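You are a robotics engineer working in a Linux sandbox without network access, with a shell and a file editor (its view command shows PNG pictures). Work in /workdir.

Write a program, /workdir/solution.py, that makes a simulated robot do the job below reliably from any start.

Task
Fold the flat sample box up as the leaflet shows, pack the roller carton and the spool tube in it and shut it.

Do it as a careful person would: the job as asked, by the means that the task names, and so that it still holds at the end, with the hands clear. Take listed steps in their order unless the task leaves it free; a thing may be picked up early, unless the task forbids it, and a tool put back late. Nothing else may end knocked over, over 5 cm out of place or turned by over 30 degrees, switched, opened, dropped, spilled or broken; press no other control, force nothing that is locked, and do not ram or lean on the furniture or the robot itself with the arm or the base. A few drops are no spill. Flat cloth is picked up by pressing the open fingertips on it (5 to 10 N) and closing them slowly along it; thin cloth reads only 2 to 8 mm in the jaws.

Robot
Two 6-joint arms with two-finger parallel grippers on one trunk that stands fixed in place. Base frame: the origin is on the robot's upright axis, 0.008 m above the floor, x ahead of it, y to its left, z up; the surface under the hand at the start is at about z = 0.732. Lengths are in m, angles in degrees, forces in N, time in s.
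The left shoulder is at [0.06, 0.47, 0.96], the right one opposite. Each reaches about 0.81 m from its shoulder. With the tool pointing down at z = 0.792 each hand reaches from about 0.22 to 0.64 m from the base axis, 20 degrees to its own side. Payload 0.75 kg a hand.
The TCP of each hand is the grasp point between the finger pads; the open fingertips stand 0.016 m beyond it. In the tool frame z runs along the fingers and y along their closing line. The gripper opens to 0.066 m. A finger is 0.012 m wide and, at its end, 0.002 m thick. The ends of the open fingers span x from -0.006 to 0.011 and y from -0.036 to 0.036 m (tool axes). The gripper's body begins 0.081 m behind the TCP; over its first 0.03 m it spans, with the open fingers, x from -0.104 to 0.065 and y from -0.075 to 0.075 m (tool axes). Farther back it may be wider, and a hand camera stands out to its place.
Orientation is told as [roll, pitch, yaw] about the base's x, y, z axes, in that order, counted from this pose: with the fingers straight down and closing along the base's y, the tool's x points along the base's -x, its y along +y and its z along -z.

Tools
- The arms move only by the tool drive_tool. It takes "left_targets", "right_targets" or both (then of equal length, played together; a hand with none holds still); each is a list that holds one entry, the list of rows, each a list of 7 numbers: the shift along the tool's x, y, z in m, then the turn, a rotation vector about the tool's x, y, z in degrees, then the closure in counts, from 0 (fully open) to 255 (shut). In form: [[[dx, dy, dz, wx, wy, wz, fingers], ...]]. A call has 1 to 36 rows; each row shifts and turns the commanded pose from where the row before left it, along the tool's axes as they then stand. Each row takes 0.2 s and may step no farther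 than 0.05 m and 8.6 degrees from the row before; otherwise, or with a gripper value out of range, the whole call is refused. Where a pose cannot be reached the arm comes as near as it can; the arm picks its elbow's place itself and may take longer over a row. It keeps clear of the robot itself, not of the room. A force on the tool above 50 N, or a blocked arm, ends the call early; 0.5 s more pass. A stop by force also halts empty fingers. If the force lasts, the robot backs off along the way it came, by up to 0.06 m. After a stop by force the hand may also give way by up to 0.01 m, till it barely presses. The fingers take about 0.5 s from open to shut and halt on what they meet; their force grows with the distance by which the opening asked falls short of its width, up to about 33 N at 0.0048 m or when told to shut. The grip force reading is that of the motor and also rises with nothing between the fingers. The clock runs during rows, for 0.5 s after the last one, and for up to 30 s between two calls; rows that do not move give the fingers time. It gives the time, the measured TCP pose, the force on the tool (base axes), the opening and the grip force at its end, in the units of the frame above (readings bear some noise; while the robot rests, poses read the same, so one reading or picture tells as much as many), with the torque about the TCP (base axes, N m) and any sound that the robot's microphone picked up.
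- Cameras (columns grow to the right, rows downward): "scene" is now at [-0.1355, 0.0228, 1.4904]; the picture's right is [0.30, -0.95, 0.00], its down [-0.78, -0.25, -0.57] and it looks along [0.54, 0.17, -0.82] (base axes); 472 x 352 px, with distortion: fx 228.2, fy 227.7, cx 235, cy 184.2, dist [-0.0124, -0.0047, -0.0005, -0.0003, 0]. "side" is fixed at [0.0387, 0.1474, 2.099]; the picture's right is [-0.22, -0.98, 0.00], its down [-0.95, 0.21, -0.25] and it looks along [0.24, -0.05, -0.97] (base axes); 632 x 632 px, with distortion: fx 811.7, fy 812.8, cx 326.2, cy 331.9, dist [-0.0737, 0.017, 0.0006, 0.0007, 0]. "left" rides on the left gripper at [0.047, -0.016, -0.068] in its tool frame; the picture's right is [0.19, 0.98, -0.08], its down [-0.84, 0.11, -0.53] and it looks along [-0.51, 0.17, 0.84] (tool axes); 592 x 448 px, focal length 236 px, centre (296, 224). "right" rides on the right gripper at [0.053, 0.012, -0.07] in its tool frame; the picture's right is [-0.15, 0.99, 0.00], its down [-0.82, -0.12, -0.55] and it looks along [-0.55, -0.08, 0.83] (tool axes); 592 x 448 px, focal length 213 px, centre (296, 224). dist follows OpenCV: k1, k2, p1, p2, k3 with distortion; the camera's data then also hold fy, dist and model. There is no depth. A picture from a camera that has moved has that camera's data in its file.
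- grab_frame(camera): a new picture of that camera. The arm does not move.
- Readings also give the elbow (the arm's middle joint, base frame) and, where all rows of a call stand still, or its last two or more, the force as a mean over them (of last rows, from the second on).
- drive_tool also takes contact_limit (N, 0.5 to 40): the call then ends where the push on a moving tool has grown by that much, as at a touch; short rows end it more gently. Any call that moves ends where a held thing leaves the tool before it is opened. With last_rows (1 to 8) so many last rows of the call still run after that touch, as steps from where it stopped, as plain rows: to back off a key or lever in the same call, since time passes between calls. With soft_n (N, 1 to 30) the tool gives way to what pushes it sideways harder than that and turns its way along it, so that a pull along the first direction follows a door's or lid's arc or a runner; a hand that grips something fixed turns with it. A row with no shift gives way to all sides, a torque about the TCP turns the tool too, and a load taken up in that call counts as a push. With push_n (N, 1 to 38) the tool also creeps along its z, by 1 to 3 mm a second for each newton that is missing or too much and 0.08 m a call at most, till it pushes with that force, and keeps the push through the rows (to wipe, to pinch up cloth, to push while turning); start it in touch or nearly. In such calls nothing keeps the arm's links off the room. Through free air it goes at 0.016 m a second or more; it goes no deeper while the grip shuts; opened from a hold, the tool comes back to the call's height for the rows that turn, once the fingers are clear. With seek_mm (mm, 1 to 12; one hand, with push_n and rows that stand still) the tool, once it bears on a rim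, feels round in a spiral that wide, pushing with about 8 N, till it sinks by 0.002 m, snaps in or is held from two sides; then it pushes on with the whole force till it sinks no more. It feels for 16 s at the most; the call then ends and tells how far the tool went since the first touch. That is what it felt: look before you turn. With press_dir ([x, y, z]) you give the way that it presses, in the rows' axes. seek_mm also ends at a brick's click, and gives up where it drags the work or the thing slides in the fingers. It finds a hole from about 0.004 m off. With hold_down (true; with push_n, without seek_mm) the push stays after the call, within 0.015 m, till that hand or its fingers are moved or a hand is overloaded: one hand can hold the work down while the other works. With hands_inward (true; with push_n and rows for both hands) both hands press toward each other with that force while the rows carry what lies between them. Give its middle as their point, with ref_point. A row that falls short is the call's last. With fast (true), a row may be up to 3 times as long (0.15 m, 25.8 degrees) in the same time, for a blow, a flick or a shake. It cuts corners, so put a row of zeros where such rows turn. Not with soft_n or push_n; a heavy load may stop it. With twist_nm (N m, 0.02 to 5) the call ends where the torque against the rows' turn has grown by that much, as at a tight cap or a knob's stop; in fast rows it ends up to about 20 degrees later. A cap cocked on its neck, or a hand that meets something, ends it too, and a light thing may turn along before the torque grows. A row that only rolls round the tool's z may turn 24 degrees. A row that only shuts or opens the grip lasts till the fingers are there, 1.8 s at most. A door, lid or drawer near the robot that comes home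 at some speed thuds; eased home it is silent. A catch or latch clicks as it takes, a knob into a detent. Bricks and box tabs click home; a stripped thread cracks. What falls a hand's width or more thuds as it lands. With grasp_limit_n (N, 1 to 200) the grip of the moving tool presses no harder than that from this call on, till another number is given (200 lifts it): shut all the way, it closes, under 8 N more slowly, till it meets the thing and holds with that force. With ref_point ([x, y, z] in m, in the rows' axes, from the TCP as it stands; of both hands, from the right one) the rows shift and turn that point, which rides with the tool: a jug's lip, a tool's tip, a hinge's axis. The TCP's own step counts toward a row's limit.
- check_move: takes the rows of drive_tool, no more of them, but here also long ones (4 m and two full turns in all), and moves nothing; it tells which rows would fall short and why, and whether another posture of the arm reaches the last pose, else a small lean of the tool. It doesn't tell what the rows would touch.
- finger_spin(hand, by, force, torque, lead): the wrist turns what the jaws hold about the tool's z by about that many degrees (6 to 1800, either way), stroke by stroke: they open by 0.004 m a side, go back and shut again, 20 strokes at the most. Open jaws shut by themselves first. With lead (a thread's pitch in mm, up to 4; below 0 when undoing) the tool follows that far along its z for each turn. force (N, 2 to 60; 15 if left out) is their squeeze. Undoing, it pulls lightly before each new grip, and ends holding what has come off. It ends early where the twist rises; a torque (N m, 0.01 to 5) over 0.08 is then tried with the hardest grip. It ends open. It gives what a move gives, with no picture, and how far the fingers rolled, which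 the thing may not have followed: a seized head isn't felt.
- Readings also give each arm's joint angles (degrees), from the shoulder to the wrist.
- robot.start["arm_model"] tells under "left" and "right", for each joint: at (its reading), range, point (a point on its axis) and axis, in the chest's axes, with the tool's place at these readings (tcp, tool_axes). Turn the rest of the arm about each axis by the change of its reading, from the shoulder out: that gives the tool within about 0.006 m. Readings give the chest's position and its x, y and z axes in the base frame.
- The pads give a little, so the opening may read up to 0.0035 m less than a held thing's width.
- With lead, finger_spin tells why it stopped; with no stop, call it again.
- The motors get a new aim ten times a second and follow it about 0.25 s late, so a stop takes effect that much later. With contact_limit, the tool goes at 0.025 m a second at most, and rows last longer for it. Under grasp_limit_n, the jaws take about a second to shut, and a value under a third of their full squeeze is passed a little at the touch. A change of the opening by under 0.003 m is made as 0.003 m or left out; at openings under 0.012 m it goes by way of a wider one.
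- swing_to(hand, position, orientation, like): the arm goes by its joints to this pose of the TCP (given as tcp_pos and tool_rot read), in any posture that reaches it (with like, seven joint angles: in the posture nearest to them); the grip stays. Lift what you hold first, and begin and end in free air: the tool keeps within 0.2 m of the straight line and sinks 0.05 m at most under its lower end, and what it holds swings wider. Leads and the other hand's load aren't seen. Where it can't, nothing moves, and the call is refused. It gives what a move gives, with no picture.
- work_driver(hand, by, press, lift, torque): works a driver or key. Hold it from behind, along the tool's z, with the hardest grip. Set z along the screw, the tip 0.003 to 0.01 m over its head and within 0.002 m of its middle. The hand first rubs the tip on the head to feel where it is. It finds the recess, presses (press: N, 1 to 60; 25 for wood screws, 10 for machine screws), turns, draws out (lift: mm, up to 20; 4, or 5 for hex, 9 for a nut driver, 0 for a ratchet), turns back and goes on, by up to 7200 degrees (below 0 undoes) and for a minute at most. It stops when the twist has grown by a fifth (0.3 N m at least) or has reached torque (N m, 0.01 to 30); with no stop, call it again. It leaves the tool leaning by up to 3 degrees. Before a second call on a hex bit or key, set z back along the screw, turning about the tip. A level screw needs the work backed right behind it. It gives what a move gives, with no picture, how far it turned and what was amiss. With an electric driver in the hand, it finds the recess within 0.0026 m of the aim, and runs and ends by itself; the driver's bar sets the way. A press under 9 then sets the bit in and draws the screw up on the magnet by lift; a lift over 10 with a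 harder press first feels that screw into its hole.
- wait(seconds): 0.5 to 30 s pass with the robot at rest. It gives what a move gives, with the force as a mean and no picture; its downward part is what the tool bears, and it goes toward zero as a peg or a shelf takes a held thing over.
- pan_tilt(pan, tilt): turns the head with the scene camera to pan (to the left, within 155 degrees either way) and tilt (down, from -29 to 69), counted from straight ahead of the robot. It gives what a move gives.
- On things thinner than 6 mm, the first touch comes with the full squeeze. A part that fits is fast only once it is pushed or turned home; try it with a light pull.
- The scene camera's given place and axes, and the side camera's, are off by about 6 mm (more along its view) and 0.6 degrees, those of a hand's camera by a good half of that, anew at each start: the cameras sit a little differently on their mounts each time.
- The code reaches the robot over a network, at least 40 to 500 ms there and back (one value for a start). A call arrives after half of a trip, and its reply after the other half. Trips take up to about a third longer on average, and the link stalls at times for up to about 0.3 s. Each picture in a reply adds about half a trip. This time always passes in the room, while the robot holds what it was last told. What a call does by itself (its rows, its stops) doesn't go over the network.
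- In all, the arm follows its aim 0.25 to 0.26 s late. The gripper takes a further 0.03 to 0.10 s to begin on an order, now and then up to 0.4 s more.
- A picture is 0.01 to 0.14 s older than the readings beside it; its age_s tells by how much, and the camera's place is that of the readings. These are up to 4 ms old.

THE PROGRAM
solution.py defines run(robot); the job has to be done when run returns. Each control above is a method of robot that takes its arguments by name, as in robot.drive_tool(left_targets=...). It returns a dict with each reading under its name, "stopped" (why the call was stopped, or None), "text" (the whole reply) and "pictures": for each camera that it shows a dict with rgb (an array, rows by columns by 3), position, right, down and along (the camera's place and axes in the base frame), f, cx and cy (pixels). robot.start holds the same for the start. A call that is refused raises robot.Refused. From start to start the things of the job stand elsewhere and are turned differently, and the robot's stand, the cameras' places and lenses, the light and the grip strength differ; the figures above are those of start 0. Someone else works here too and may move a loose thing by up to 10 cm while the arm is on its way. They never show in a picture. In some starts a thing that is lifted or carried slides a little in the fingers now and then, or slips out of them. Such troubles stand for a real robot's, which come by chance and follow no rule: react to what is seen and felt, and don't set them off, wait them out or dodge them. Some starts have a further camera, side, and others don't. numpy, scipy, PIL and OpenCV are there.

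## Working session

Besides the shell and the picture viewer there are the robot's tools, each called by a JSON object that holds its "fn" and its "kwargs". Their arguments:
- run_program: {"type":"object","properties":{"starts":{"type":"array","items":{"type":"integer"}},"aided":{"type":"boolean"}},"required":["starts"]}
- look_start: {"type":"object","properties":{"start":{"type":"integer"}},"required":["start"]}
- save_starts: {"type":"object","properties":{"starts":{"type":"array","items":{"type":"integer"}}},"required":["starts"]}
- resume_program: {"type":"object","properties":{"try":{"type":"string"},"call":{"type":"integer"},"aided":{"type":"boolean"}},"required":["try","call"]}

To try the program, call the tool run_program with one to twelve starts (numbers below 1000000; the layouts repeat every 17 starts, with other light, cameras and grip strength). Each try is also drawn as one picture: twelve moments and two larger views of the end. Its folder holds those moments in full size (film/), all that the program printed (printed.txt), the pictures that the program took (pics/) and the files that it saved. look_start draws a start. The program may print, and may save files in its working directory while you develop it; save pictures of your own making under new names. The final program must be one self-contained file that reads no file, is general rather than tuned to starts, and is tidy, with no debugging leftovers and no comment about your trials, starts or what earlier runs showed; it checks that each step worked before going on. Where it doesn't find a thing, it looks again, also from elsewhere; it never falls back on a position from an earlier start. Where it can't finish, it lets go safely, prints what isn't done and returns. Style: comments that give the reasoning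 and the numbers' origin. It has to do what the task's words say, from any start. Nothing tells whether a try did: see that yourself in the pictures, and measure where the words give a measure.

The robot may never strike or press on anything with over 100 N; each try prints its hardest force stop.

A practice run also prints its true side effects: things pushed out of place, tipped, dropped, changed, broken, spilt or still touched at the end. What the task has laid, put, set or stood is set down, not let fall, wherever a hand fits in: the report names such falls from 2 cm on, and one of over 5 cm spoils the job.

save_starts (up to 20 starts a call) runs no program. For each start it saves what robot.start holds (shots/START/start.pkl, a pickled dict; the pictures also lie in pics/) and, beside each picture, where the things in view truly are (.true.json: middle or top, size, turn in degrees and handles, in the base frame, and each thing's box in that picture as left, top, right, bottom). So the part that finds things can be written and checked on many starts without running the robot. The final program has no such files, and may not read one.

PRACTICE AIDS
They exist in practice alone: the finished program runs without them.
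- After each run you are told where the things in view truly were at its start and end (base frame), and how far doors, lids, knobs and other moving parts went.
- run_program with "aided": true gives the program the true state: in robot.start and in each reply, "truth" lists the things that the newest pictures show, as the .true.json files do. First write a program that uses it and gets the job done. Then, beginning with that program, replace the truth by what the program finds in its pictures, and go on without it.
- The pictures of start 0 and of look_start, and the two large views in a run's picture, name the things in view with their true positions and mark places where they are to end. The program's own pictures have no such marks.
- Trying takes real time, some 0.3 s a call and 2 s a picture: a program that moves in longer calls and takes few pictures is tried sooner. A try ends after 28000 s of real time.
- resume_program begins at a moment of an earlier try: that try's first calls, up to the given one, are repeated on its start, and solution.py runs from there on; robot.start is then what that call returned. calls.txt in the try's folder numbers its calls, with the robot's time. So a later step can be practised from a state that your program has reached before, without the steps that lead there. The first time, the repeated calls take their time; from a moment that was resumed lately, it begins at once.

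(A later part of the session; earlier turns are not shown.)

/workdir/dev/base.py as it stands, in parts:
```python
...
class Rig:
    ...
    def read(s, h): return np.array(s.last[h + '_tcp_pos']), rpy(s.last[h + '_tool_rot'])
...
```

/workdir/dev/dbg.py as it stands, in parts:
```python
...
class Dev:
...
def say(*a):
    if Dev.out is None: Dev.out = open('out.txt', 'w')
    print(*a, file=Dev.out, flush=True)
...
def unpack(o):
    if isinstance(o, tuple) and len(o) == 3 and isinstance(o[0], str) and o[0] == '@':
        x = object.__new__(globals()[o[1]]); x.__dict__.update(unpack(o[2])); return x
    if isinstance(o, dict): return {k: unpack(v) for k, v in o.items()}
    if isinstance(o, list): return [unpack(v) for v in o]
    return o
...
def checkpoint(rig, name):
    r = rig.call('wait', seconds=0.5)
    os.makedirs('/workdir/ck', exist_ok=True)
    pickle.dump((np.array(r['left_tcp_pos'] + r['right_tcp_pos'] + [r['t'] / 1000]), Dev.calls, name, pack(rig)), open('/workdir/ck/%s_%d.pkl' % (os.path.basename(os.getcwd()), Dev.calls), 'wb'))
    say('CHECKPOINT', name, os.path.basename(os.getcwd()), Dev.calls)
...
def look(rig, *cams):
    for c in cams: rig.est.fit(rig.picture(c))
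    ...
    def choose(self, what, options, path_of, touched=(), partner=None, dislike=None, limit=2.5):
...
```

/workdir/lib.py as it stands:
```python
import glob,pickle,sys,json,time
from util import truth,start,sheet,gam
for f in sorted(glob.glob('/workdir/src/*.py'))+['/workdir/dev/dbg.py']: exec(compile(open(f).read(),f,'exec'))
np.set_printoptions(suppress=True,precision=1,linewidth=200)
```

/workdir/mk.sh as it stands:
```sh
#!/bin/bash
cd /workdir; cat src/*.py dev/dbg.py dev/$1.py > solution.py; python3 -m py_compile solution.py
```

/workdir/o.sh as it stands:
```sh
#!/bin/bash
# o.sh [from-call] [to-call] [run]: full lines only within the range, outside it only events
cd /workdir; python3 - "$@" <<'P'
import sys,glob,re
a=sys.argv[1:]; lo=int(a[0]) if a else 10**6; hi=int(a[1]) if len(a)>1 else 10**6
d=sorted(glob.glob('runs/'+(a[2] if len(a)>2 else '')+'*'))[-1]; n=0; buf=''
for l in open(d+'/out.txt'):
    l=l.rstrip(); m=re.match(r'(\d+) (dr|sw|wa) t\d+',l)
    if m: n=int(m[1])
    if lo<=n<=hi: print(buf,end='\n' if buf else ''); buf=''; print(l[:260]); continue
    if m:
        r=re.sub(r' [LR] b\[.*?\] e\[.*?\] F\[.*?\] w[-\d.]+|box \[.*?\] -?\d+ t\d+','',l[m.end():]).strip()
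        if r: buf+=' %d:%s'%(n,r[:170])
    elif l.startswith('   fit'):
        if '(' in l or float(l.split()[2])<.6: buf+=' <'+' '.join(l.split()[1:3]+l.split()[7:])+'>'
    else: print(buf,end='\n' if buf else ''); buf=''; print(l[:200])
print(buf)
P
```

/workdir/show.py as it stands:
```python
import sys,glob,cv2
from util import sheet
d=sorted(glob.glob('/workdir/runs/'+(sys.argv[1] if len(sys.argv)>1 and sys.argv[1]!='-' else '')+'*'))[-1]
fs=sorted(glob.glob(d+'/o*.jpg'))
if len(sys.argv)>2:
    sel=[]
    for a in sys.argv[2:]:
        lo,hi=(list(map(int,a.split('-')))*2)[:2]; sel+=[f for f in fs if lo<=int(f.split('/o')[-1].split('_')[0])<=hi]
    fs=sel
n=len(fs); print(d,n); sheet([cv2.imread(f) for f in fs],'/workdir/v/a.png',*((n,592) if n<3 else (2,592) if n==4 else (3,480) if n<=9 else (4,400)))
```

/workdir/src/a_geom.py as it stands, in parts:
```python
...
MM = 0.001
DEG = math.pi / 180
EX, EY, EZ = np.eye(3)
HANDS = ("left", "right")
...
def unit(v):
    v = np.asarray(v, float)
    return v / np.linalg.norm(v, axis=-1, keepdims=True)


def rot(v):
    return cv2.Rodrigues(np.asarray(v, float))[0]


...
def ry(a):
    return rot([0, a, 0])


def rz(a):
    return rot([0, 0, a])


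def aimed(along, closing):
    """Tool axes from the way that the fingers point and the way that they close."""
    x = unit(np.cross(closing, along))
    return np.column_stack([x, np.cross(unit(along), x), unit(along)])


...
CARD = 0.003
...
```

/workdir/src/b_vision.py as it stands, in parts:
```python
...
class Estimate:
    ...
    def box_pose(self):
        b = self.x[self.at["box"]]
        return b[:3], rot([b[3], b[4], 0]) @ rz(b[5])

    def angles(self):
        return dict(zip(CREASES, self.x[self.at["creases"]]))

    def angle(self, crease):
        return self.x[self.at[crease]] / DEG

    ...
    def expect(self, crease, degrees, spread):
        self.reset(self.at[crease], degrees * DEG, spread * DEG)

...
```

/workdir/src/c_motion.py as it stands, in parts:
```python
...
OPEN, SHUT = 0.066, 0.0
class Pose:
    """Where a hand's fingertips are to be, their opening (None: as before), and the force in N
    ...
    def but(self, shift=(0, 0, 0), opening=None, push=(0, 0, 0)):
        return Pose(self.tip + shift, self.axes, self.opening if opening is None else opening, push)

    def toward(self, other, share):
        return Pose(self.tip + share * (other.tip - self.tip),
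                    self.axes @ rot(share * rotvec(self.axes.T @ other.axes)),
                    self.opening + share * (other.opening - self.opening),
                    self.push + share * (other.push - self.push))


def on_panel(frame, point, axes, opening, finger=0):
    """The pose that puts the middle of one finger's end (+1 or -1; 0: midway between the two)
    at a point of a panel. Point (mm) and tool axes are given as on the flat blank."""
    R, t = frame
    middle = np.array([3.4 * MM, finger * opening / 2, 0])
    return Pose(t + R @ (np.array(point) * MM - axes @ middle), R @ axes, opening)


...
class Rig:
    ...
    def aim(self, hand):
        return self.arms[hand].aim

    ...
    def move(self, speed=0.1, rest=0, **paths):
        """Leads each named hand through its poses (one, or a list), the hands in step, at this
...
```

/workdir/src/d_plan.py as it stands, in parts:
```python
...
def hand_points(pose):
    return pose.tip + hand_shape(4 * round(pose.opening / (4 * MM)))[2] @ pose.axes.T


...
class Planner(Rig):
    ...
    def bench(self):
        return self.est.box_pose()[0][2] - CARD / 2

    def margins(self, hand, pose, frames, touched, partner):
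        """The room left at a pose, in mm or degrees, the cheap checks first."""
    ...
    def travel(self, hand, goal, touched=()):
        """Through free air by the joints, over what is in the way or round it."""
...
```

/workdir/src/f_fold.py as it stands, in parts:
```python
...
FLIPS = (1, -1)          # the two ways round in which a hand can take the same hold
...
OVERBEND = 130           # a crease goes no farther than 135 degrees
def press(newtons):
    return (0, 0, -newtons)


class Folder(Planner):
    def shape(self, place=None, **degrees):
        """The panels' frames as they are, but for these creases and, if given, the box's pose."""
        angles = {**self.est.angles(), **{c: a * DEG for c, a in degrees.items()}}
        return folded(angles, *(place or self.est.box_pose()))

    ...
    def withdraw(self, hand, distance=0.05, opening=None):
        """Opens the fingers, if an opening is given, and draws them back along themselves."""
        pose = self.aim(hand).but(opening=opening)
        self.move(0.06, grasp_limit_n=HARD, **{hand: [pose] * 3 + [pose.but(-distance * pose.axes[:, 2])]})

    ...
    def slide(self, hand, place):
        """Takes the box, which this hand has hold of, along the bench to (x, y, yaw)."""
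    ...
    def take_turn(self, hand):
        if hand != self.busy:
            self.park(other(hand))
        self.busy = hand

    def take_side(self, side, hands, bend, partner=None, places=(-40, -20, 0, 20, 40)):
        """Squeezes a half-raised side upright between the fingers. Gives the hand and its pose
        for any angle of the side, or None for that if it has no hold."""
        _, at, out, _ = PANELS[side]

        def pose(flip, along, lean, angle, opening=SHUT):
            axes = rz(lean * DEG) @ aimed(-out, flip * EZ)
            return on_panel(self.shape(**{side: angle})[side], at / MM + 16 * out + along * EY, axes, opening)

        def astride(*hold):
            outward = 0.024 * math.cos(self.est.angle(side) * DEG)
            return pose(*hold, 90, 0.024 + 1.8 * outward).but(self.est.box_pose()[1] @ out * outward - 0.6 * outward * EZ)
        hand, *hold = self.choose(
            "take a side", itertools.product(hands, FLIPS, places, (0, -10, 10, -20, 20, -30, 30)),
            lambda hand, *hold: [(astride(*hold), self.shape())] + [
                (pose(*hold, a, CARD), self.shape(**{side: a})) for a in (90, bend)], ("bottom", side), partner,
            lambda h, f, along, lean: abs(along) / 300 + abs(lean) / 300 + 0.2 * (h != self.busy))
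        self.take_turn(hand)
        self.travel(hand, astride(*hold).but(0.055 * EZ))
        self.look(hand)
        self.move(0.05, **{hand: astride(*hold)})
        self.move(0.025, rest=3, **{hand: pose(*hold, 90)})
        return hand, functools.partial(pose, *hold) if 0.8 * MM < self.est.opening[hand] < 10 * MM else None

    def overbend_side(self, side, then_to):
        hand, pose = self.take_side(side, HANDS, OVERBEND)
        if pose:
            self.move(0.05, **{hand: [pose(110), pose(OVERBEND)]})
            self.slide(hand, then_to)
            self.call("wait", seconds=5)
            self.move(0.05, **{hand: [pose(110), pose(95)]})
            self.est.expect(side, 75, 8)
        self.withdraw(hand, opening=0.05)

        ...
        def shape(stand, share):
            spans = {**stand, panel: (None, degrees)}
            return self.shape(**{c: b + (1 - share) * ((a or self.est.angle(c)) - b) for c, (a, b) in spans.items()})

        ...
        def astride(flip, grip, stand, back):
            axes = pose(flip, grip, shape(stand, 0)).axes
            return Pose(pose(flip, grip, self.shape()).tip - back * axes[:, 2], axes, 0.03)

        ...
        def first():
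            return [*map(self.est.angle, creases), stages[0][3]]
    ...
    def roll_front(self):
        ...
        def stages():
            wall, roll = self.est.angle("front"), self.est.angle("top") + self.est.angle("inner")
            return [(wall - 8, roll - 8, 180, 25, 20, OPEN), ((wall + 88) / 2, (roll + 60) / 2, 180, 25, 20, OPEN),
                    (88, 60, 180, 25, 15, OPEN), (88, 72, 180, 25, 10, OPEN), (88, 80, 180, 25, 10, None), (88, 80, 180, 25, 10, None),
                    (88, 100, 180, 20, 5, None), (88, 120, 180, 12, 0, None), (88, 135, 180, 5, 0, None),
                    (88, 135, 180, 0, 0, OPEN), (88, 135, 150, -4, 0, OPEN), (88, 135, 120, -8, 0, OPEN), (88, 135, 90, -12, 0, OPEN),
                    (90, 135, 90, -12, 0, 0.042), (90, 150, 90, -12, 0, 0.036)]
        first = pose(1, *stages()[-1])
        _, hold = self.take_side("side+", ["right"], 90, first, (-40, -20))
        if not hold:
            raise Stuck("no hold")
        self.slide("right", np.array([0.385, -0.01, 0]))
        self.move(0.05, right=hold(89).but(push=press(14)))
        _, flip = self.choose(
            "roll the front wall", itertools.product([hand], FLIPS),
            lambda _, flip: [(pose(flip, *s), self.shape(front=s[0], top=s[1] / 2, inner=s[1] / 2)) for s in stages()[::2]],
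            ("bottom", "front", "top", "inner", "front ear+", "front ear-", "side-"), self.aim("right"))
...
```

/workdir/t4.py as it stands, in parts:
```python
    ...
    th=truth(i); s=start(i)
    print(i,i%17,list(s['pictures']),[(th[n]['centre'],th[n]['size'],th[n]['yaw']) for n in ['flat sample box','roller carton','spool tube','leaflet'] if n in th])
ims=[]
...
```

```bash
cd /workdir && cat > src/g_pack.py <<'E'


# ---------------------------------------------------------------- packing and shutting

ITEMS = {"spool tube": np.array([120, 24, 22]) * MM, "roller carton": np.array([90, 46, 20]) * MM}


def outside(frames, panel, x, y):
    """A point (mm, as on the flat blank) of a panel's outer face, and the way out from it."""
    R, t = frames[panel]
    return t + R @ [x * MM, y * MM, -CARD / 2], -R[:, 2]


def spanning(first, second, flip, roll):
    """The pose with one fingertip on each of two faces. The fingers point as far down as they
    can, and are then rolled about the line between their tips."""
    closing = unit(second[0] - first[0])
    along = rot(roll * DEG * closing) @ unit(closing * closing[2] - EZ)
    # A finger's end is 10 mm wide, so one corner touches before its middle does.
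    a, b = (p + n * 5 * MM * abs(n @ np.cross(closing, along)) for p, n in (first, second))
    closing = unit(b - a)
    axes = aimed(along - closing * (along @ closing), flip * closing)
    return Pose((a + b) / 2 - 3.4 * MM * axes[:, 0], axes, np.linalg.norm(b - a))


class Job(Folder):

    def carry(self, name, goal):
        size = ITEMS[name]

        def pose(flip, lean, place, turn=0, opening=min(size[1] + 0.026, OPEN)):
            frame = (rz(place[3] + turn * DEG), place[:3])
            return on_panel(frame, (0, 0, 6 + 5 * abs(math.sin(lean * DEG))), ry(lean * DEG) @ aimed(-EZ, flip * EY), opening)
        hand, flip, lean, turn = self.choose(
            "carry the " + name, itertools.product(HANDS, FLIPS, (0, -15, 15, -30, 30), (0, 180)),
            lambda _, flip, lean, turn: [(p, self.shape()) for p in (
                pose(flip, lean, self.items[name]), pose(flip, lean, self.items[name]).toward(pose(flip, lean, goal, turn), 0.5).but(0.07 * EZ),
                pose(flip, lean, goal, turn, size[1] + 0.008))],
            (name, "bottom"), dislike=lambda hand, flip, lean, turn: abs(lean) / 200)
        self.take_turn(hand)
        self.travel(hand, pose(flip, lean, self.items[name]).but(0.06 * EZ))
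        self.move(0.06, **{hand: pose(flip, lean, self.items[name])})
        self.move(0.05, rest=8, grasp_limit_n=8, **{hand: self.aim(hand).but(opening=SHUT)})
        down = pose(flip, lean, goal, turn, SHUT)
        self.move(0.08, **{hand: self.aim(hand).but(0.062 * EZ)})
        self.travel(hand, down.but(0.06 * EZ))
        self.look(hand)
        self.move(0.05, rest=2, **{hand: down})
        self.withdraw(hand, 0.07, size[1] + 0.008)

    def on_wing(self, s, flip, roll, back, lid, wing, place=None, squeeze=0):
        """One fingertip on the lid and the other on a wing, half way down it."""
        name = "wing+" if s > 0 else "wing-"
        frames = self.shape(place, back=back, lid=lid, **{"wing+": wing, "wing-": wing})
        pose = spanning(outside(frames, "lid", s * 40, -222), outside(frames, name, s * 102, -222), flip, s * roll)
        return pose.but(push=frames["bottom"][0] @ [-s * squeeze, 0, 0] + 2.5 * frames["lid"][0][:, 2]), frames

    def on_flap(self, flip, x, roll, lid, flap, place=None, squeeze=0, depth=26):
        frames = self.shape(place, back=90, lid=lid, flap=flap, **{"wing+": 90, "wing-": 90})
        pose = spanning(outside(frames, "lid", x, -215), outside(frames, "flap", x, -260.3 - depth), flip, roll)
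        return pose.but(push=frames["bottom"][0] @ [0, -squeeze, -6]), frames
E
cat > t15.py <<'E'
from lib import *
rig=unpack(pickle.load(open('ck/026_start15_276.pkl','rb'))[3]); rig.__class__=Job
def marg(hand,path,touched,partner=None):
    m={}
    for p,f in path:
        for n,v in rig.margins(hand,p,f,touched,partner): m[n]=min(m.get(n,99),v)
    return {n:round(v) for n,v in m.items() if v<25}
z=rig.est.box_pose()[0][2]
T=('lid','wing+','wing-')
for x,y,yaw in ((.385,0,0),(.35,0,0),(.36,0,-20),(.38,0,-35),(.35,0.04,-10)):
    place=(np.array([x,y,z]),rz(yaw*DEG)); print('place',x,y,yaw)
    for flip in FLIPS:
        for r in (20,35,50):
            path=[rig.on_wing(1,flip,rr,b,l,w,place) for rr,b,l,w in ((72,37,7,45),(65,60,12,45),(55,88,18,45),(r,90,46,45),(r,90,66,100))]
            print('  R',flip,r,marg('right',path,T), 'xmax %.3f'%max(hand_points(p)[:,0].max() for p,_ in path), [round(p.opening*1000) for p,_ in path][-2:],end=' |')
        print()
        for r in (-10,5,20):
            path=[rig.on_wing(-1,flip,r,b,l,w,place) for b,l,w in ((90,38,45),(90,66,100))]
            print('  L',flip,r,marg('left',path,T,rig.on_wing(1,1,40,90,66,100,place)[0]),end=' |')
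        print()
E
python3 t15.py
```

```text
place 0.385 0 0
  R 1 20 {'reach': -61, 'wrist': 19, 'card': 11} xmax 0.595 [60, 46] |  R 1 35 {'reach': -27, 'card': 11} xmax 0.595 [60, 46] |  R 1 50 {'reach': 3, 'card': 11} xmax 0.593 [59, 47] |
  L 1 -10 {'wrist': 9, 'card': 12} |  L 1 5 {'wrist': 5, 'card': 25} |  L 1 20 {'wrist': 6} |
  R -1 20 {'reach': -65, 'wrist': 19, 'card': 10} xmax 0.594 [60, 46] |  R -1 35 {'reach': -31, 'wrist': 21, 'card': 10} xmax 0.595 [60, 46] |  R -1 50 {'reach': 0, 'wrist': 21, 'card': 10} xmax 0.594 [59, 47] |
  L -1 -10 {'wrist': 23, 'card': 13} |  L -1 5 {} |  L -1 20 {'reach': 21, 'wrist': 19} |
place 0.35 0 0
  R 1 20 {'reach': -36, 'wrist': 20, 'card': 11} xmax 0.560 [60, 46] |  R 1 35 {'reach': 7, 'card': 11} xmax 0.560 [60, 46] |  R 1 50 {'reach': 22, 'card': 11} xmax 0.558 [59, 47] |
  L 1 -10 {'wrist': 2, 'card': 12} |  L 1 5 {'wrist': 1, 'card': 25} |  L 1 20 {'wrist': 2} |
  R -1 20 {'reach': -40, 'wrist': 16, 'card': 10} xmax 0.559 [60, 46] |  R -1 35 {'reach': 3, 'wrist': 16, 'card': 10} xmax 0.560 [60, 46] |  R -1 50 {'reach': 21, 'wrist': 16, 'card': 10} xmax 0.559 [59, 47] |
  L -1 -10 {'wrist': 23, 'card': 13} |  L -1 5 {} |  L -1 20 {'wrist': 23, 'deck': 23} |
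place 0.36 0 -20
  R 1 20 {'reach': 21, 'card': 11} xmax 0.552 [60, 46] |  R 1 35 {'card': 11} xmax 0.537 [60, 46] |  R 1 50 {'card': 11} xmax 0.528 [59, 47] |
  L 1 -10 {'wrist': 11, 'card': 12} |  L 1 5 {'wrist': 22, 'card': 25} |  L 1 20 {'wrist': 14} |
  R -1 20 {'reach': 16, 'wrist': -4, 'card': 10} xmax 0.554 [60, 46] |  R -1 35 {'wrist': -4, 'card': 10} xmax 0.539 [60, 46] |  R -1 50 {'wrist': -4, 'card': 10} xmax 0.529 [59, 47] |
  L -1 -10 {'wrist': 11, 'card': 13} |  L -1 5 {} |  L -1 20 {'deck': 23} |
place 0.38 0 -35
  R 1 20 {'wrist': 18, 'card': 11} xmax 0.550 [60, 46] |  R 1 35 {'wrist': 18, 'card': 11} xmax 0.534 [60, 46] |  R 1 50 {'wrist': 16, 'card': 11} xmax 0.518 [59, 47] |
  L 1 -10 {'wrist': 14, 'card': 12} |  L 1 5 {'wrist': 19, 'card': 25} |  L 1 20 {} |
  R -1 20 {'wrist': 0, 'card': 10} xmax 0.554 [60, 46] |  R -1 35 {'wrist': 0, 'card': 10} xmax 0.538 [60, 46] |  R -1 50 {'wrist': 0, 'card': 10} xmax 0.520 [59, 47] |
  L -1 -10 {'wrist': 14, 'card': 13} |  L -1 5 {'wrist': 19} |  L -1 20 {} |
place 0.35 0.04 -10
  R 1 20 {'reach': -38, 'card': 11} xmax 0.552 [60, 46] |  R 1 35 {'reach': 12, 'card': 11} xmax 0.545 [60, 46] |  R 1 50 {'card': 11} xmax 0.535 [59, 47] |
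  L 1 -10 {'wrist': 11, 'card': 12} |  L 1 5 {'wrist': 7, 'card': 25} |  L 1 20 {'wrist': 5} |
  R -1 20 {'reach': -43, 'wrist': 7, 'card': 10} xmax 0.553 [60, 46] |  R -1 35 {'reach': 8, 'wrist': 7, 'card': 10} xmax 0.547 [60, 46] |  R -1 50 {'wrist': 7, 'card': 10} xmax 0.537 [59, 47] |
  L -1 -10 {'wrist': 12, 'card': 13} |  L -1 5 {} |  L -1 20 {'deck': 23} |
```

```bash
cd /workdir && python3 - <<'E'
import re
s=open('src/f_fold.py').read()
s=s.replace('''    def take_side(self, side, hands, bend, partner=None, places=(-40, -20, 0, 20, 40)):
        """Squeezes a half-raised side upright between the fingers. Gives the hand and its pose
        for any angle of the side, or None for that if it has no hold."""''','''    def take_side(self, side, hands, later, partner=None, places=(-40, -20, 0, 20, 40)):
        """Squeezes a half-raised side upright between the fingers, in a way that leaves room for
        the later crease angles. Gives the hand and its pose for any angle of the side, or None
        for that if it has no hold."""''')
s=s.replace('(0, -10, 10, -20, 20, -30, 30)),\n            lambda hand, *hold: [(astride(*hold), self.shape())] + [\n                (pose(*hold, a, CARD), self.shape(**{side: a})) for a in (90, bend)], ("bottom", side), partner,',
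'range(-60, 61, 10)),\n            lambda hand, *hold: [(astride(*hold), self.shape()), (pose(*hold, 90, CARD), self.shape(**{side: 90})),\n                                 (pose(*hold, later.get(side, 90), CARD), self.shape(**later))], ("bottom", side), partner,')
s=s.replace('self.take_side(side, HANDS, OVERBEND)','self.take_side(side, HANDS, {side: OVERBEND})').replace('["right"], 90, first','["right"], {}, first')
open('src/f_fold.py','w').write(s)
E
cat > dev/e10.py <<'E'
def experiment(rig, at):
    est = rig.est
    if at == 'flap':
        rig.items = {'roller carton': np.array([0.576, 0.302, rig.bench(), -54 * DEG]), 'spool tube': np.array([0.300, 0.420, rig.bench(), -32 * DEG])}
        rig.withdraw('left', 0.08); rig.busy = 'right'
        for name, y in (('spool tube', -42), ('roller carton', 10)):
            o, B = est.box_pose()
            rig.carry(name, np.r_[o + B @ [0, y * MM, CARD / 2], est.x[est.at['box'][5]]])
            say([(t['name'], t['centre'], t['yaw']) for t in rig.reply['truth'] if t['name'] == name])
        rig.look('left'); checkpoint(rig, 'packed'); at = 'packed'
    if at == 'packed':
        _, hold = rig.take_side('side-', ['left'], {'back': 90, 'lid': 46}, None, (20, 35))
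        rig.slide('left', np.array([0.355, 0, -18 * DEG]))
        rig.move(0.05, left=hold(90).but(push=press(15)))
        def P(r, b, l): return rig.on_wing(1, 1, r, b, l, 45)[0]
        b, l = est.angle('back'), est.angle('lid')
        rig.travel('right', P(72, b, l).but(-0.025 * P(72, b, l).axes[:, 2]))
        rig.look('left', 'right')
        for s in ((72, b, l), (65, 60, 12), (58, 75, 15), (50, 88, 18), (42, 90, 32), (35, 90, 46)):
            rig.move(0.05, right=P(*s))
        rig.look('left', 'right')
        rig.withdraw('left', 0.07, 0.024)
        checkpoint(rig, 'lidup'); at = 'lidup'
    if at == 'lidup':
        def both(b, l, w, f=0): return dict(right=rig.on_wing(1, 1, 35, b, l, w, None, f)[0], left=rig.on_wing(-1, -1, 5, b, l, w, None, f)[0])
        p = both(90, 46, 45)['left']
        rig.travel('left', p.but(-0.04 * p.axes[:, 2]))
        rig.look('left', 'right')
        for s in ((90, 46, 45), (90, 38, 45), (90, 38, 80, 4), (90, 38, 100, 8), (90, 46, 100, 8), (90, 55, 100, 8), (90, 66, 100, 8), (90, 66, 70, 0)):
            rig.move(0.03, **both(*s))
        rig.look('left', 'right')
        checkpoint(rig, 'wingsin')
E
./mk.sh e10
```

```text
(no output)
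```

{"fn": "resume_program", "kwargs": {"try": "026_start15", "call": 276, "aided": true}}

```text
start 15: the program ran to its end; ended at 742 s after 20 calls; force stops 0; side effects: none; picture: runs/027_start15/film.png
truly, at the start (base frame, m): flat sample box middle [0.48, 0.018, 0.751], turned -177.0 degrees; roller carton middle [0.578, 0.303, 0.759], turned -54.0 degrees; flat sample box inside top [0.48, 0.016, 0.752], turned -177.0 degrees; spool tube middle [0.332, 0.272, 0.76], turned -32.0 degrees; flat sample box right side middle [0.369, 0.012, 0.751], turned to 0.0 degrees (shut 90.0, open 0.0); flat sample box right back ear middle [0.375, -0.086, 0.751], turned to 0.0 degrees (shut 90.0, open 0.0); flat sample box right front ear middle [0.364, 0.112, 0.751], turned to -0.0 degrees (shut 90.0, open 0.0); flat sample box back wall middle [0.485, -0.081, 0.751], turned to -0.0 degrees (shut 90.0, open 0.0); flat sample box right lid wing middle [0.39, -0.182, 0.751], turned to 0.0 degrees (shut 90.0, open 0.0); flat sample box inner wall middle [0.472, 0.17, 0.751], turned to 0.0 degrees (shut 90.0, open 0.0); flat sample box front wall middle [0.475, 0.116, 0.751], turned to -0.0 degrees (shut 90.0, open 0.0); flat sample box wall top middle [0.473, 0.143, 0.751], turned to -0.0 degrees (shut 90.0, open 0.0); flat sample box lid middle [0.49, -0.173, 0.751], turned to 0.0 degrees (shut 90.0, open 0.0); flat sample box left side middle [0.59, 0.023, 0.751], turned to 0.0 degrees (shut 90.0, open 0.0); flat sample box left back ear middle [0.595, -0.074, 0.751], turned to 0.0 degrees (shut 90.0, open 0.0); flat sample box left front ear middle [0.585, 0.123, 0.751], turned to -0.0 degrees (shut 90.0, open 0.0)
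truly, at the end (base frame, m): flat sample box middle [0.388, 0.008, 0.751], turned 179.0 degrees; roller carton middle [0.384, 0.016, 0.762], turned 178.0 degrees; flat sample box inside top [0.388, 0.006, 0.752], turned 179.0 degrees; spool tube middle [0.383, -0.035, 0.763], turned 179.0 degrees; flat sample box wall top middle [0.389, 0.079, 0.799], turned to 89.7 degrees (shut 90.0, open 0.0); flat sample box inner wall middle [0.389, 0.075, 0.775], turned to 89.5 degrees (shut 90.0, open 0.0); flat sample box front wall middle [0.389, 0.082, 0.775], turned to 89.4 degrees (shut 90.0, open 0.0); flat sample box right side middle [0.302, 0.009, 0.775], turned to 89.1 degrees (shut 90.0, open 0.0); flat sample box left side middle [0.475, 0.007, 0.775], turned to 89.1 degrees (shut 90.0, open 0.0); flat sample box right back ear middle [0.327, -0.064, 0.775], turned to 84.5 degrees (shut 90.0, open 0.0); flat sample box left back ear middle [0.447, -0.066, 0.775], turned to 84.6 degrees (shut 90.0, open 0.0); flat sample box back wall middle [0.387, -0.085, 0.765], turned to 36.6 degrees (shut 90.0, open 0.0); flat sample box lid flap middle [0.386, -0.199, 0.894], turned to 60.3 degrees (shut 90.0, open 0.0); flat sample box lid middle [0.386, -0.154, 0.827], turned to 7.3 degrees (shut 90.0, open 0.0); flat sample box right lid wing middle [0.295, -0.144, 0.841], turned to 59.4 degrees (shut 90.0, open 0.0); flat sample box left lid wing middle [0.477, -0.147, 0.841], turned to 59.6 degrees (shut 90.0, open 0.0)
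truly, parts that move: flat sample box right side turns from 90 (shut) to 0 (open) degrees: 0 at the start, 0 to 89.2 on the way, 89.1 at the end; flat sample box right back ear turns from 90 (shut) to 0 (open) degrees: 0 at the start, 0 to 90 on the way, 84.5 at the end; flat sample box right front ear turns from 90 (shut) to 0 (open) degrees: -0 at the start, -0 to -0 on the way, -0 at the end; flat sample box back wall turns from 90 (shut) to 0 (open) degrees: -0 at the start, -0 to 90.5 on the way, 36.6 at the end; flat sample box right lid wing turns from 90 (shut) to 0 (open) degrees: 0 at the start, 0 to 103.2 on the way, 59.4 at the end; flat sample box inner wall turns from 90 (shut) to 0 (open) degrees: 0 at the start, 0 to 89.5 on the way, 89.5 at the end; flat sample box front wall turns from 90 (shut) to 0 (open) degrees: -0 at the start, -0 to 89.4 on the way, 89.4 at the end; flat sample box wall top turns from 90 (shut) to 0 (open) degrees: -0 at the start, -0 to 89.7 on the way, 89.7 at the end
EXC
```

```bash
cd /workdir && ./o.sh 298 400
```

```text
restored 276 flap 0.00017320508075686865
 277:back=37 be+=85 be-=84 flap=60 front=89 inner=90 lid=7 side+=89 side-=89 top=90 wing+=60 wing-=59
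  plan carry the spool tube ('left', 1.0, 15.0, 180.0) {'card': 13} 0.1s
[('spool tube', [0.383, -0.035, 0.763], 179.0)]
  plan carry the roller carton ('left', 1.0, 0.0, 180.0) {} 0.1s
[('roller carton', [0.384, 0.016, 0.762], 178.0)]
CHECKPOINT packed 027_start15 296
  plan take a side ('left', -1.0, 35.0, -30.0) {'wrist': 15, 'card': -13} 0.3s
" + what)
<run_path>.Stuck: there is no room to take a side
```

```bash
cd /workdir && cat > t16.py <<'E'
from lib import *
rig=unpack(pickle.load(open('ck/027_start15_296.pkl','rb'))[3]); rig.__class__=Job
def marg(hand,path,touched,partner=None):
    m={}
    for p,f in path:
        for n,v in rig.margins(hand,p,f,touched,partner): m[n]=min(m.get(n,99),v)
    return ' '.join('%s%d'%(n[0],v) for n,v in m.items() if v<25)
f=rig.shape(back=90,lid=46)
for flip in FLIPS:
  for along in (-10,5,20):
    print('side',flip,along,[marg('left',[(on_panel(f['side-'],(-102.5-k,along,0),rz(l*DEG)@aimed(EX,flip*EZ),CARD),f)],('bottom','side-')) for k in (0,10) for l in (-40,-50,-60,-70)])
  for along in (-50,-30,-10,10):
    print('front',flip,along,[marg('left',[(on_panel(f['front'],(along,95,3.3),rz(l*DEG)@aimed(-EY,flip*EZ),0.01),f)],('bottom','front','top','inner','front ear+','front ear-')) for l in (30,40,50,60,70)])
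E
python3 t16.py
```

```text
side 1 -10 ['w14 c-33', 'w21 c-19', 'w17 b18 c-19', 'w8 b-19 c-17', 'w14 c-21', 'w21 c-15', 'w19 c-16', 'w9 b0 c-21']
side 1 5 ['w14 c-20', 'w23 c-21', 'w15 b18 c-21', 'w7 b-19 c-21', 'w14 c-16', 'w22 c-8', 'w17 c-21', 'w8 b0 c-21']
side 1 20 ['w15 c-14', 'w24 c-21', 'w14 b18 c-21', 'w6 b-19 c-21', 'w15 c-6', 'w23 c-13', 'w15 c-18', 'w7 b0 c-18']
front 1 -50 ['d-31 c-31', 'd-66 c-13', 'b13 d-57 c-15', 'b-38 d-40 c-16', 'b-87 d-102 c-15']
front 1 -30 ['d-4 c-33', 'd-31 c-36', 'b13 d-36 c-29', 'b-38 d-33 c-21', 'b-87 d-102 c-21']
front 1 -10 ['c-18', 'd8 c-24', 'b13 d-3 c-32', 'b-38 d-33 c-32', 'b-87 d-102 c-20']
front 1 10 ['c-27', 'c-26', 'b13 c-10', 'b-38 d-33 c-13', 'b-87 d-73 c-19']
side -1 -10 ['w14 c-21', 'w22 b3 c-10', 'b-48 c-19', 'b-97 c-17', 'w14 c-19', 'w21 b23 c-3', 'b-28 c-17', 'b-77 c-21']
side -1 5 ['w14 c-14', 'w23 b3 c-21', 'b-48 c-21', 'b-97 c-21', 'w15 c-8', 'w23 b23 c-10', 'b-28 c-21', 'b-77 c-21']
side -1 20 ['w15 c-14', 'w24 b3 c-21', 'b-48 c-21', 'b-97 c-21', 'w15 c2', 'w24 b23 c-14', 'b-28 c-18', 'b-77 c-18']
front -1 -50 ['c-32', 'c-18', 'd15 c-15', 'd-28 c-16', 'w18 b-10 d-89 c-15']
front -1 -30 ['c-33', 'c-36', 'c-29', 'd-22 c-21', 'w18 b-10 d-89 c-21']
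front -1 -10 ['c-24', 'c-24', 'c-32', 'd-22 c-32', 'w19 b-10 d-89 c-20']
front -1 10 ['c-27', 'c-26', 'c-29', 'd-22 c-29', 'w20 b-10 d-68 c-19']
```

```bash
cd /workdir && sed -i 's/for k in (0,10) for l in (-40,-50,-60,-70)/for k in (18,22) for l in (-35,-40,-45,-50,-55)/; /print(.front/d' t16.py && python3 t16.py
```

```text
  File "/workdir/t16.py", line 12
    for along in (-50,-30,-10,10):
IndentationError: expected an indented block after 'for' statement on line 12
```

```bash
cd /workdir && sed -i '$d' t16.py && python3 t16.py
```

```text
side 1 -10 ['w15 c-24', 'w14 c-20', 'w16 c-19', 'w21 c-11', 'c-7', 'w15 c-30', 'w14 c-25', 'w16 c-24', 'w20 c-14', 'c-7']
side 1 5 ['w15 c-32', 'w15 c-26', 'w17 c-7', 'w22 c-2', 'c-6', 'w15 c-37', 'w15 c-31', 'w17 c-12', 'w22 c0', 'c0']
side 1 20 ['w14 c-21', 'w15 c-3', 'w18 c6', 'w23 c0', 'w23 c-7', 'w15 c-23', 'w15 c-8', 'w18 c8', 'w23 c7', 'w24 c-1']
side -1 -10 ['w14 c-23', 'w14 c-20', 'w17 c-18', 'w21 c-6', 'b13 c0', 'w15 c-30', 'w14 c-23', 'w17 c-20', 'w21 c-12', 'b21 c-2']
side -1 5 ['w14 c-29', 'w15 c-19', 'w18 c-1', 'w22 c1', 'b13 c-8', 'w14 c-35', 'w15 c-24', 'w18 c-5', 'w22 c5', 'b21 c-2']
side -1 20 ['w14 c-14', 'w15 c0', 'w19 c5', 'w24 c-1', 'b13 c-7', 'w14 c-18', 'w15 c-1', 'w19 c9', 'w23 c5', 'b21 c-2']
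```

```bash
cd /workdir && python3 - <<'E'
s=open('src/f_fold.py').read()
s=s.replace('partner=None, places=(-40, -20, 0, 20, 40)):','partner=None, places=(-40, -20, 0, 20, 40), height=16):').replace('at / MM + 16 * out + along','at / MM + height * out + along').replace('range(-60, 61, 10)),','(0, -10, 10, -20, 20, -30, 30, -45, 45)),')
s=s.replace('self.travel(hand, astride(*hold).but(0.055 * EZ))','self.travel(hand, astride(*hold).but((71 - height) * MM * EZ))')
open('src/f_fold.py','w').write(s)
s=open('dev/e10.py').read()
s=s.replace("None, (20, 35))","None, (20,), 38)")
open('dev/e10.py','w').write(s)
E
./mk.sh e10
```

```text
(no output)
```

{"fn": "resume_program", "kwargs": {"try": "027_start15", "call": 296, "aided": true}}

```text
start 15: the program ran to its end; ended at 793 s after 33 calls; force stops 0; side effects: sample box lid is still touched; sample box right dust is still touched; picture: runs/028_start15/film.png
truly, at the start (base frame, m): flat sample box middle [0.48, 0.018, 0.751], turned -177.0 degrees; roller carton middle [0.578, 0.303, 0.759], turned -54.0 degrees; flat sample box inside top [0.48, 0.016, 0.752], turned -177.0 degrees; spool tube middle [0.332, 0.272, 0.76], turned -32.0 degrees; flat sample box right side middle [0.369, 0.012, 0.751], turned to 0.0 degrees (shut 90.0, open 0.0); flat sample box right back ear middle [0.375, -0.086, 0.751], turned to 0.0 degrees (shut 90.0, open 0.0); flat sample box right front ear middle [0.364, 0.112, 0.751], turned to -0.0 degrees (shut 90.0, open 0.0); flat sample box back wall middle [0.485, -0.081, 0.751], turned to -0.0 degrees (shut 90.0, open 0.0); flat sample box right lid wing middle [0.39, -0.182, 0.751], turned to 0.0 degrees (shut 90.0, open 0.0); flat sample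 box inner wall middle [0.472, 0.17, 0.751], turned to 0.0 degrees (shut 90.0, open 0.0); flat sample box front wall middle [0.475, 0.116, 0.751], turned to -0.0 degrees (shut 90.0, open 0.0); flat sample box wall top middle [0.473, 0.143, 0.751], turned to -0.0 degrees (shut 90.0, open 0.0); flat sample box lid middle [0.49, -0.173, 0.751], turned to 0.0 degrees (shut 90.0, open 0.0); flat sample box left side middle [0.59, 0.023, 0.751], turned to 0.0 degrees (shut 90.0, open 0.0); flat sample box left back ear middle [0.595, -0.074, 0.751], turned to 0.0 degrees (shut 90.0, open 0.0); flat sample box left front ear middle [0.585, 0.123, 0.751], turned to -0.0 degrees (shut 90.0, open 0.0)
truly, at the end (base frame, m): flat sample box middle [0.373, 0.057, 0.751], turned 173.0 degrees; roller carton middle [0.37, 0.06, 0.762], turned 172.0 degrees; spool tube middle [0.363, 0.009, 0.763], turned 172.0 degrees; flat sample box right lid wing middle [0.284, 0.055, 0.842], turned to 70.1 degrees (shut 90.0, open 0.0); flat sample box left lid wing middle [0.462, 0.031, 0.843], turned to 59.7 degrees (shut 90.0, open 0.0); flat sample box left back ear middle [0.423, -0.021, 0.775], turned to 90.0 degrees (shut 90.0, open 0.0); flat sample box lid middle [0.369, 0.029, 0.851], turned to 40.9 degrees (shut 90.0, open 0.0); flat sample box right back ear middle [0.305, -0.006, 0.775], turned to 90.0 degrees (shut 90.0, open 0.0); flat sample box right side middle [0.287, 0.068, 0.775], turned to 89.1 degrees (shut 90.0, open 0.0); flat sample box left side middle [0.459, 0.046, 0.775], turned to 89.1 degrees (shut 90.0, open 0.0); flat sample box back wall middle [0.364, -0.017, 0.775], turned to 90.5 degrees (shut 90.0, open 0.0); flat sample box lid flap middle [0.378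, 0.093, 0.898], turned to 60.1 degrees (shut 90.0, open 0.0); flat sample box wall top middle [0.382, 0.127, 0.799], turned to 89.2 degrees (shut 90.0, open 0.0); flat sample box inner wall middle [0.382, 0.123, 0.775], turned to 89.9 degrees (shut 90.0, open 0.0); flat sample box front wall middle [0.382, 0.13, 0.775], turned to 89.4 degrees (shut 90.0, open 0.0); leaflet middle [0.779, 0.013, 0.882], turned -90.0 degrees
truly, parts that move: flat sample box right side turns from 90 (shut) to 0 (open) degrees: 0 at the start, 0 to 89.2 on the way, 89.1 at the end; flat sample box right back ear turns from 90 (shut) to 0 (open) degrees: 0 at the start, 0 to 90.1 on the way, 90 at the end; flat sample box right front ear turns from 90 (shut) to 0 (open) degrees: -0 at the start, -0 to 89.6 on the way, 89.6 at the end; flat sample box back wall turns from 90 (shut) to 0 (open) degrees: -0 at the start, -0 to 90.5 on the way, 90.5 at the end; flat sample box right lid wing turns from 90 (shut) to 0 (open) degrees: 0 at the start, 0 to 118.2 on the way, 70.1 at the end; flat sample box inner wall turns from 90 (shut) to 0 (open) degrees: 0 at the start, 0 to 89.9 on the way, 89.9 at the end; flat sample box front wall turns from 90 (shut) to 0 (open) degrees: -0 at the start, -0 to 89.4 on the way, 89.4 at the end; flat sample box wall top turns from 90 (shut) to 0 (open) degrees: -0 at the start, -0 to 89.7 on the way, 89.2 at the end
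```

```bash
cd /workdir && ./o.sh 298 400; python3 show.py
```

```text
restored 296 packed 0.0004582575694955335
  plan take a side ('left', 1.0, 20.0, -45.0) {'wrist': 19, 'card': 9} 0.1s
 297:back=37 be+=85 be-=84 flap=60 front=89 inner=90 lid=7 side+=89 side-=89 top=90 wing+=60 wing-=59
299 dr t748 L b[-89.4 17.5 38.2] e[-2.5 -0.1 -2.0] F[-0.8 1.1 2.0] w24.6  fe-=90
300 dr t750 L b[-88.8 17.1 38.6] e[-2.3 -0.5 -1.8] F[-1.5 1.2 1.4] w2.0 box [387 8 751] -1 t0
301 dr t752 L b[-108.6 34.0 39.0] e[-0.1 0.0 -1.4] F[-1.3 1.7 -0.7] w2.0 box [359 2 751] -17 t0
302 dr t752 L b[-86.4 18.3 38.6] e[0.1 0.7 -1.8] F[-0.8 -1.5 9.6] w2.0
303 dr t759 R b[71.5 -210.8 104.2] e[-2.2 -2.7 0.8] F[-1.8 -1.0 1.9] w62.0
   fit left 0.95 [356.9 1.4 750.2] -17.1
   fit right 0.79 [356.5 0.2 750.4] -17.2
306 dr t761 R b[68.2 -186.2 97.5] e[-2.5 -1.6 1.7] F[-1.3 -1.0 1.9] w62.0  fe+=90
307 dr t763 R b[67.5 -127.9 133.7] e[-2.7 -0.6 -0.8] F[-0.2 -0.3 -2.5] w62.0  back=61 be+=87 be-=87 lid=10
308 dr t765 R b[66.1 -85.1 143.6] e[-3.7 -0.6 0.2] F[-2.2 -2.8 1.9] w62.0  back=76 be-=89 lid=13
309 dr t766 R b[65.3 -45.1 141.7] e[-4.2 1.3 1.4] F[-2.7 -4.3 0.2] w62.0  back=90 be+=90 lid=15
310 dr t768 R b[67.9 -20.9 128.4] e[-1.4 -1.1 0.4] F[-1.6 -4.9 1.0] w58.9  lid=30
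311 dr t769 R b[67.9 -3.0 112.8] e[-1.1 -1.4 1.0] F[-3.3 -6.7 4.4] w59.3  lid=44 wing+=58
   fit left 0.93 [356.8 0.8 750.3] -17.3 back=37(90)
   fit right 0.24 [356.9 1.2 750.3] -17.2 back=37(90)
314 dr t772 L b[-86.8 66.8 89.5] e[0.3 0.3 -0.2] F[3.8 -0.9 -2.3] w23.8  wing-=57
315 wa t774 box [359 3 751] -17 t0
CHECKPOINT lidup 028_start15 315
316 dr t778 L b[-78.1 -6.4 154.1] e[-0.0 -0.8 0.2] F[0.1 -0.2 1.3] w60.8 box [366 -2 751] -10 t0
   fit left 0.92 [363.0 -2.2 750.3] -10.3
   fit right 0.92 [363.6 -2.3 750.3] -10.2
319 dr t781 L b[-70.6 -4.0 114.9] e[-0.5 -0.5 0.1] F[-2.6 3.9 1.1] w60.8 R b[64.5 -0.8 110.3] e[-4.5 0.8 -1.5] F[-4.2 -4.7 1.4] w58.9 box [367 1 751] -9 t0 wing+=56
320 dr t782 L b[-69.5 -12.4 124.3] e[0.9 1.3 -0.4] F[-2.4 3.7 -0.8] w60.8 R b[64.9 -11.6 117.7] e[-4.4 0.3 -4.3] F[3.8 3.9 -0.6] w58.9  lid=38
321 dr t784 L b[-67.9 -10.5 119.2] e[-2.3 -0.2 -2.9] F[-0.6 -4.9 0.0] w53.8 R b[63.8 -10.5 121.5] e[-0.5 -1.4 1.6] F[-1.1 -5.1 1.4] w53.4 box [367 2 751] -9 t0 lid=42 wing+=66 wing-=69
322 dr t785 L b[-64.0 -9.7 119.4] e[-2.1 0.1 -2.3] F[-2.7 -4.4 0.5] w48.8 R b[62.7 -9.8 121.9] e[2.0 -1.1 2.4] F[1.6 -4.6 -0.4] w48.0 box [365 3 751] -8 t0 wing+=76 wing-=105
323 dr t787 L b[-59.5 -0.9 113.1] e[2.0 -0.8 1.7] F[-2.4 -4.6 2.7] w48.4 R b[63.0 -2.0 116.2] e[2.6 -2.9 7.0] F[1.2 -5.1 4.6] w47.2 box [365 8 751] -8 t0 wing-=111
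324 dr t788 L b[-57.1 4.1 111.1] e[4.1 -4.9 12.8] F[-2.8 -4.2 8.0] w48.4 R b[64.0 9.3 106.7] e[4.0 -0.6 10.7] F[0.6 -8.0 8.0] w46.8 box [367 14 751] -6 t0 wing-=113
325 dr t790 L b[-54.1 6.2 102.5] e[6.7 -10.9 21.8] F[-5.1 -1.2 17.5] w48.4 R b[63.6 18.7 105.1] e[3.9 1.0 26.3] F[1.8 -10.7 19.9] w47.2 box [368 24 751] -6 t0 wing-=118
326 dr t791 L b[-68.1 14.3 81.5] e[-2.1 -2.3 -0.1] F[-1.3 2.2 1.8] w55.8 R b[64.4 15.2 75.7] e[-0.7 -2.1 -3.9] F[6.0 5.7 -1.7] w54.2 box [373 57 751] -7 t0 wing+=60 wing-=71
   fit left 0.98 [370.5 55.5 750.3] -7.4
   fit right 0.97 [370.9 55.9 750.3] -7.4
329 wa t793
CHECKPOINT wingsin 028_start15 329

/workdir/runs/028_start15 9
```

View /workdir/v/a.png

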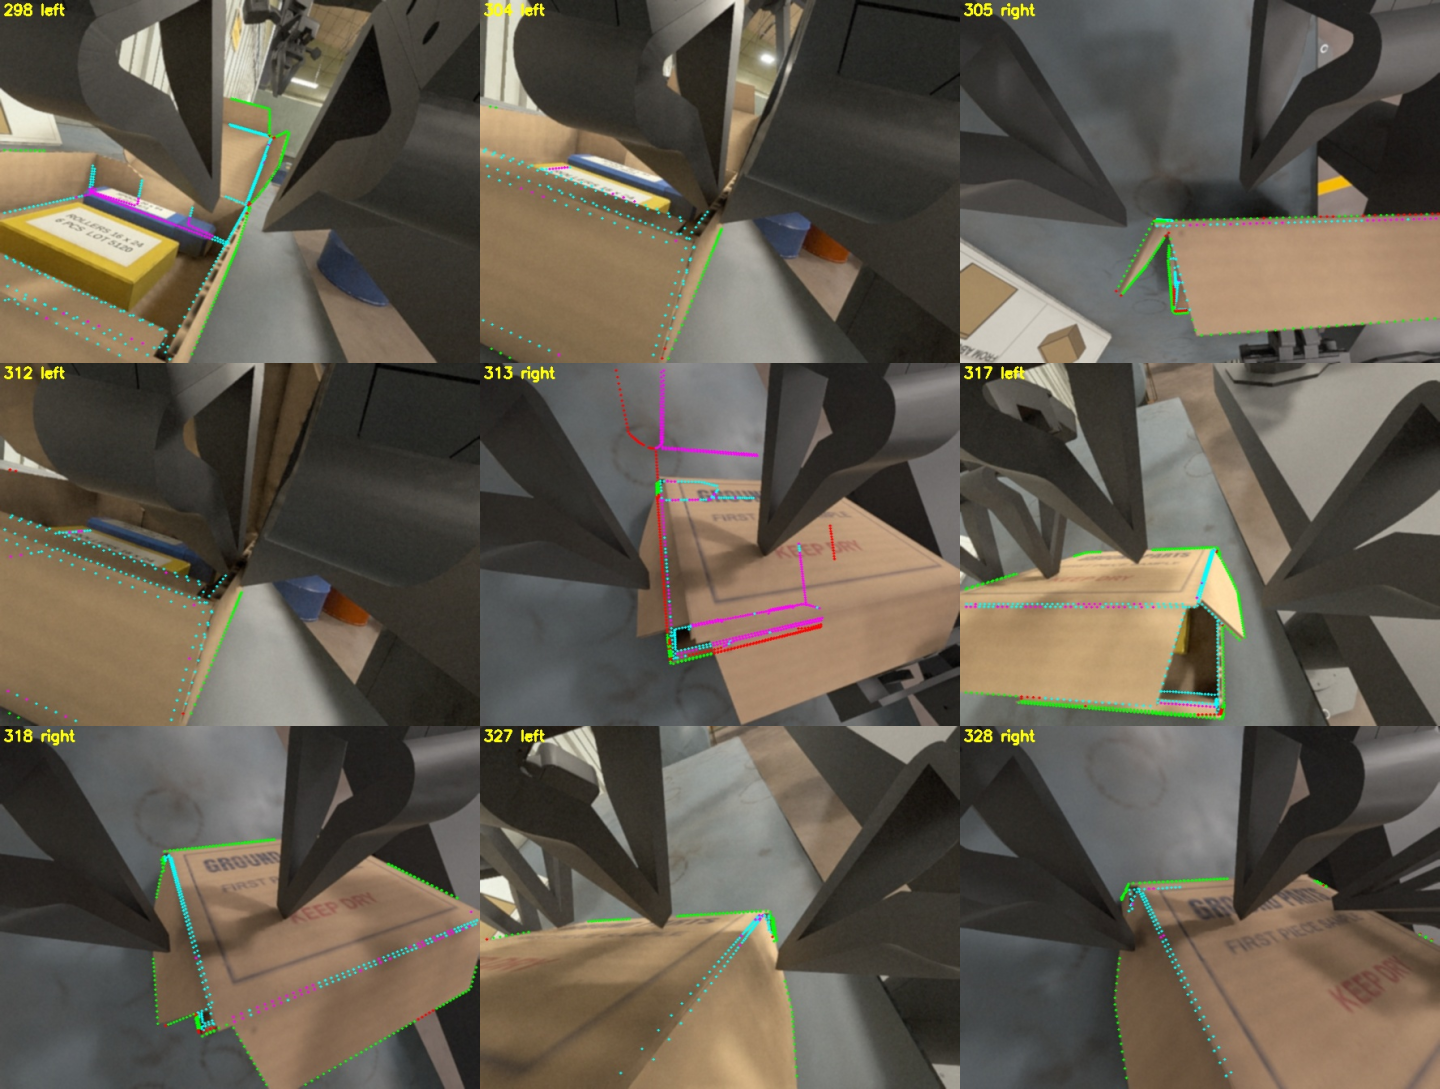

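```bash
cd /workdir && python3 - <<'E'
s=open('src/g_pack.py').read()
s=s.replace('outside(frames, "lid", s * 40, -222), outside(frames, name, s * 102, -222)','outside(frames, "lid", s * (56 - wing / 4), -222), outside(frames, name, s * 111, -222)')
open('src/g_pack.py','w').write(s)
s=open('dev/e10.py').read()
s=s.replace("(35, 90, 46)):\n            rig.move(0.05, right=P(*s))","(35, 90, 44)):\n            rig.move(0.05, right=P(*s))\n        est.expect('back', 90, 2); est.expect('lid', 42, 3)")
s=s.replace("((90, 46, 45), (90, 38, 45), (90, 38, 80, 4), (90, 38, 100, 8), (90, 46, 100, 8), (90, 55, 100, 8), (90, 66, 100, 8), (90, 66, 70, 0))","((90, 43, 45), (90, 39, 65, 1), (90, 34, 85, 5), (90, 34, 107, 8), (90, 46, 107, 8), (90, 55, 107, 8), (90, 66, 102, 8), (90, 67, 70, 0))").replace("both(90, 46, 45)","both(90, 43, 45)")
open('dev/e10.py','w').write(s)
E
./mk.sh e10
```

```text
(no output)
```

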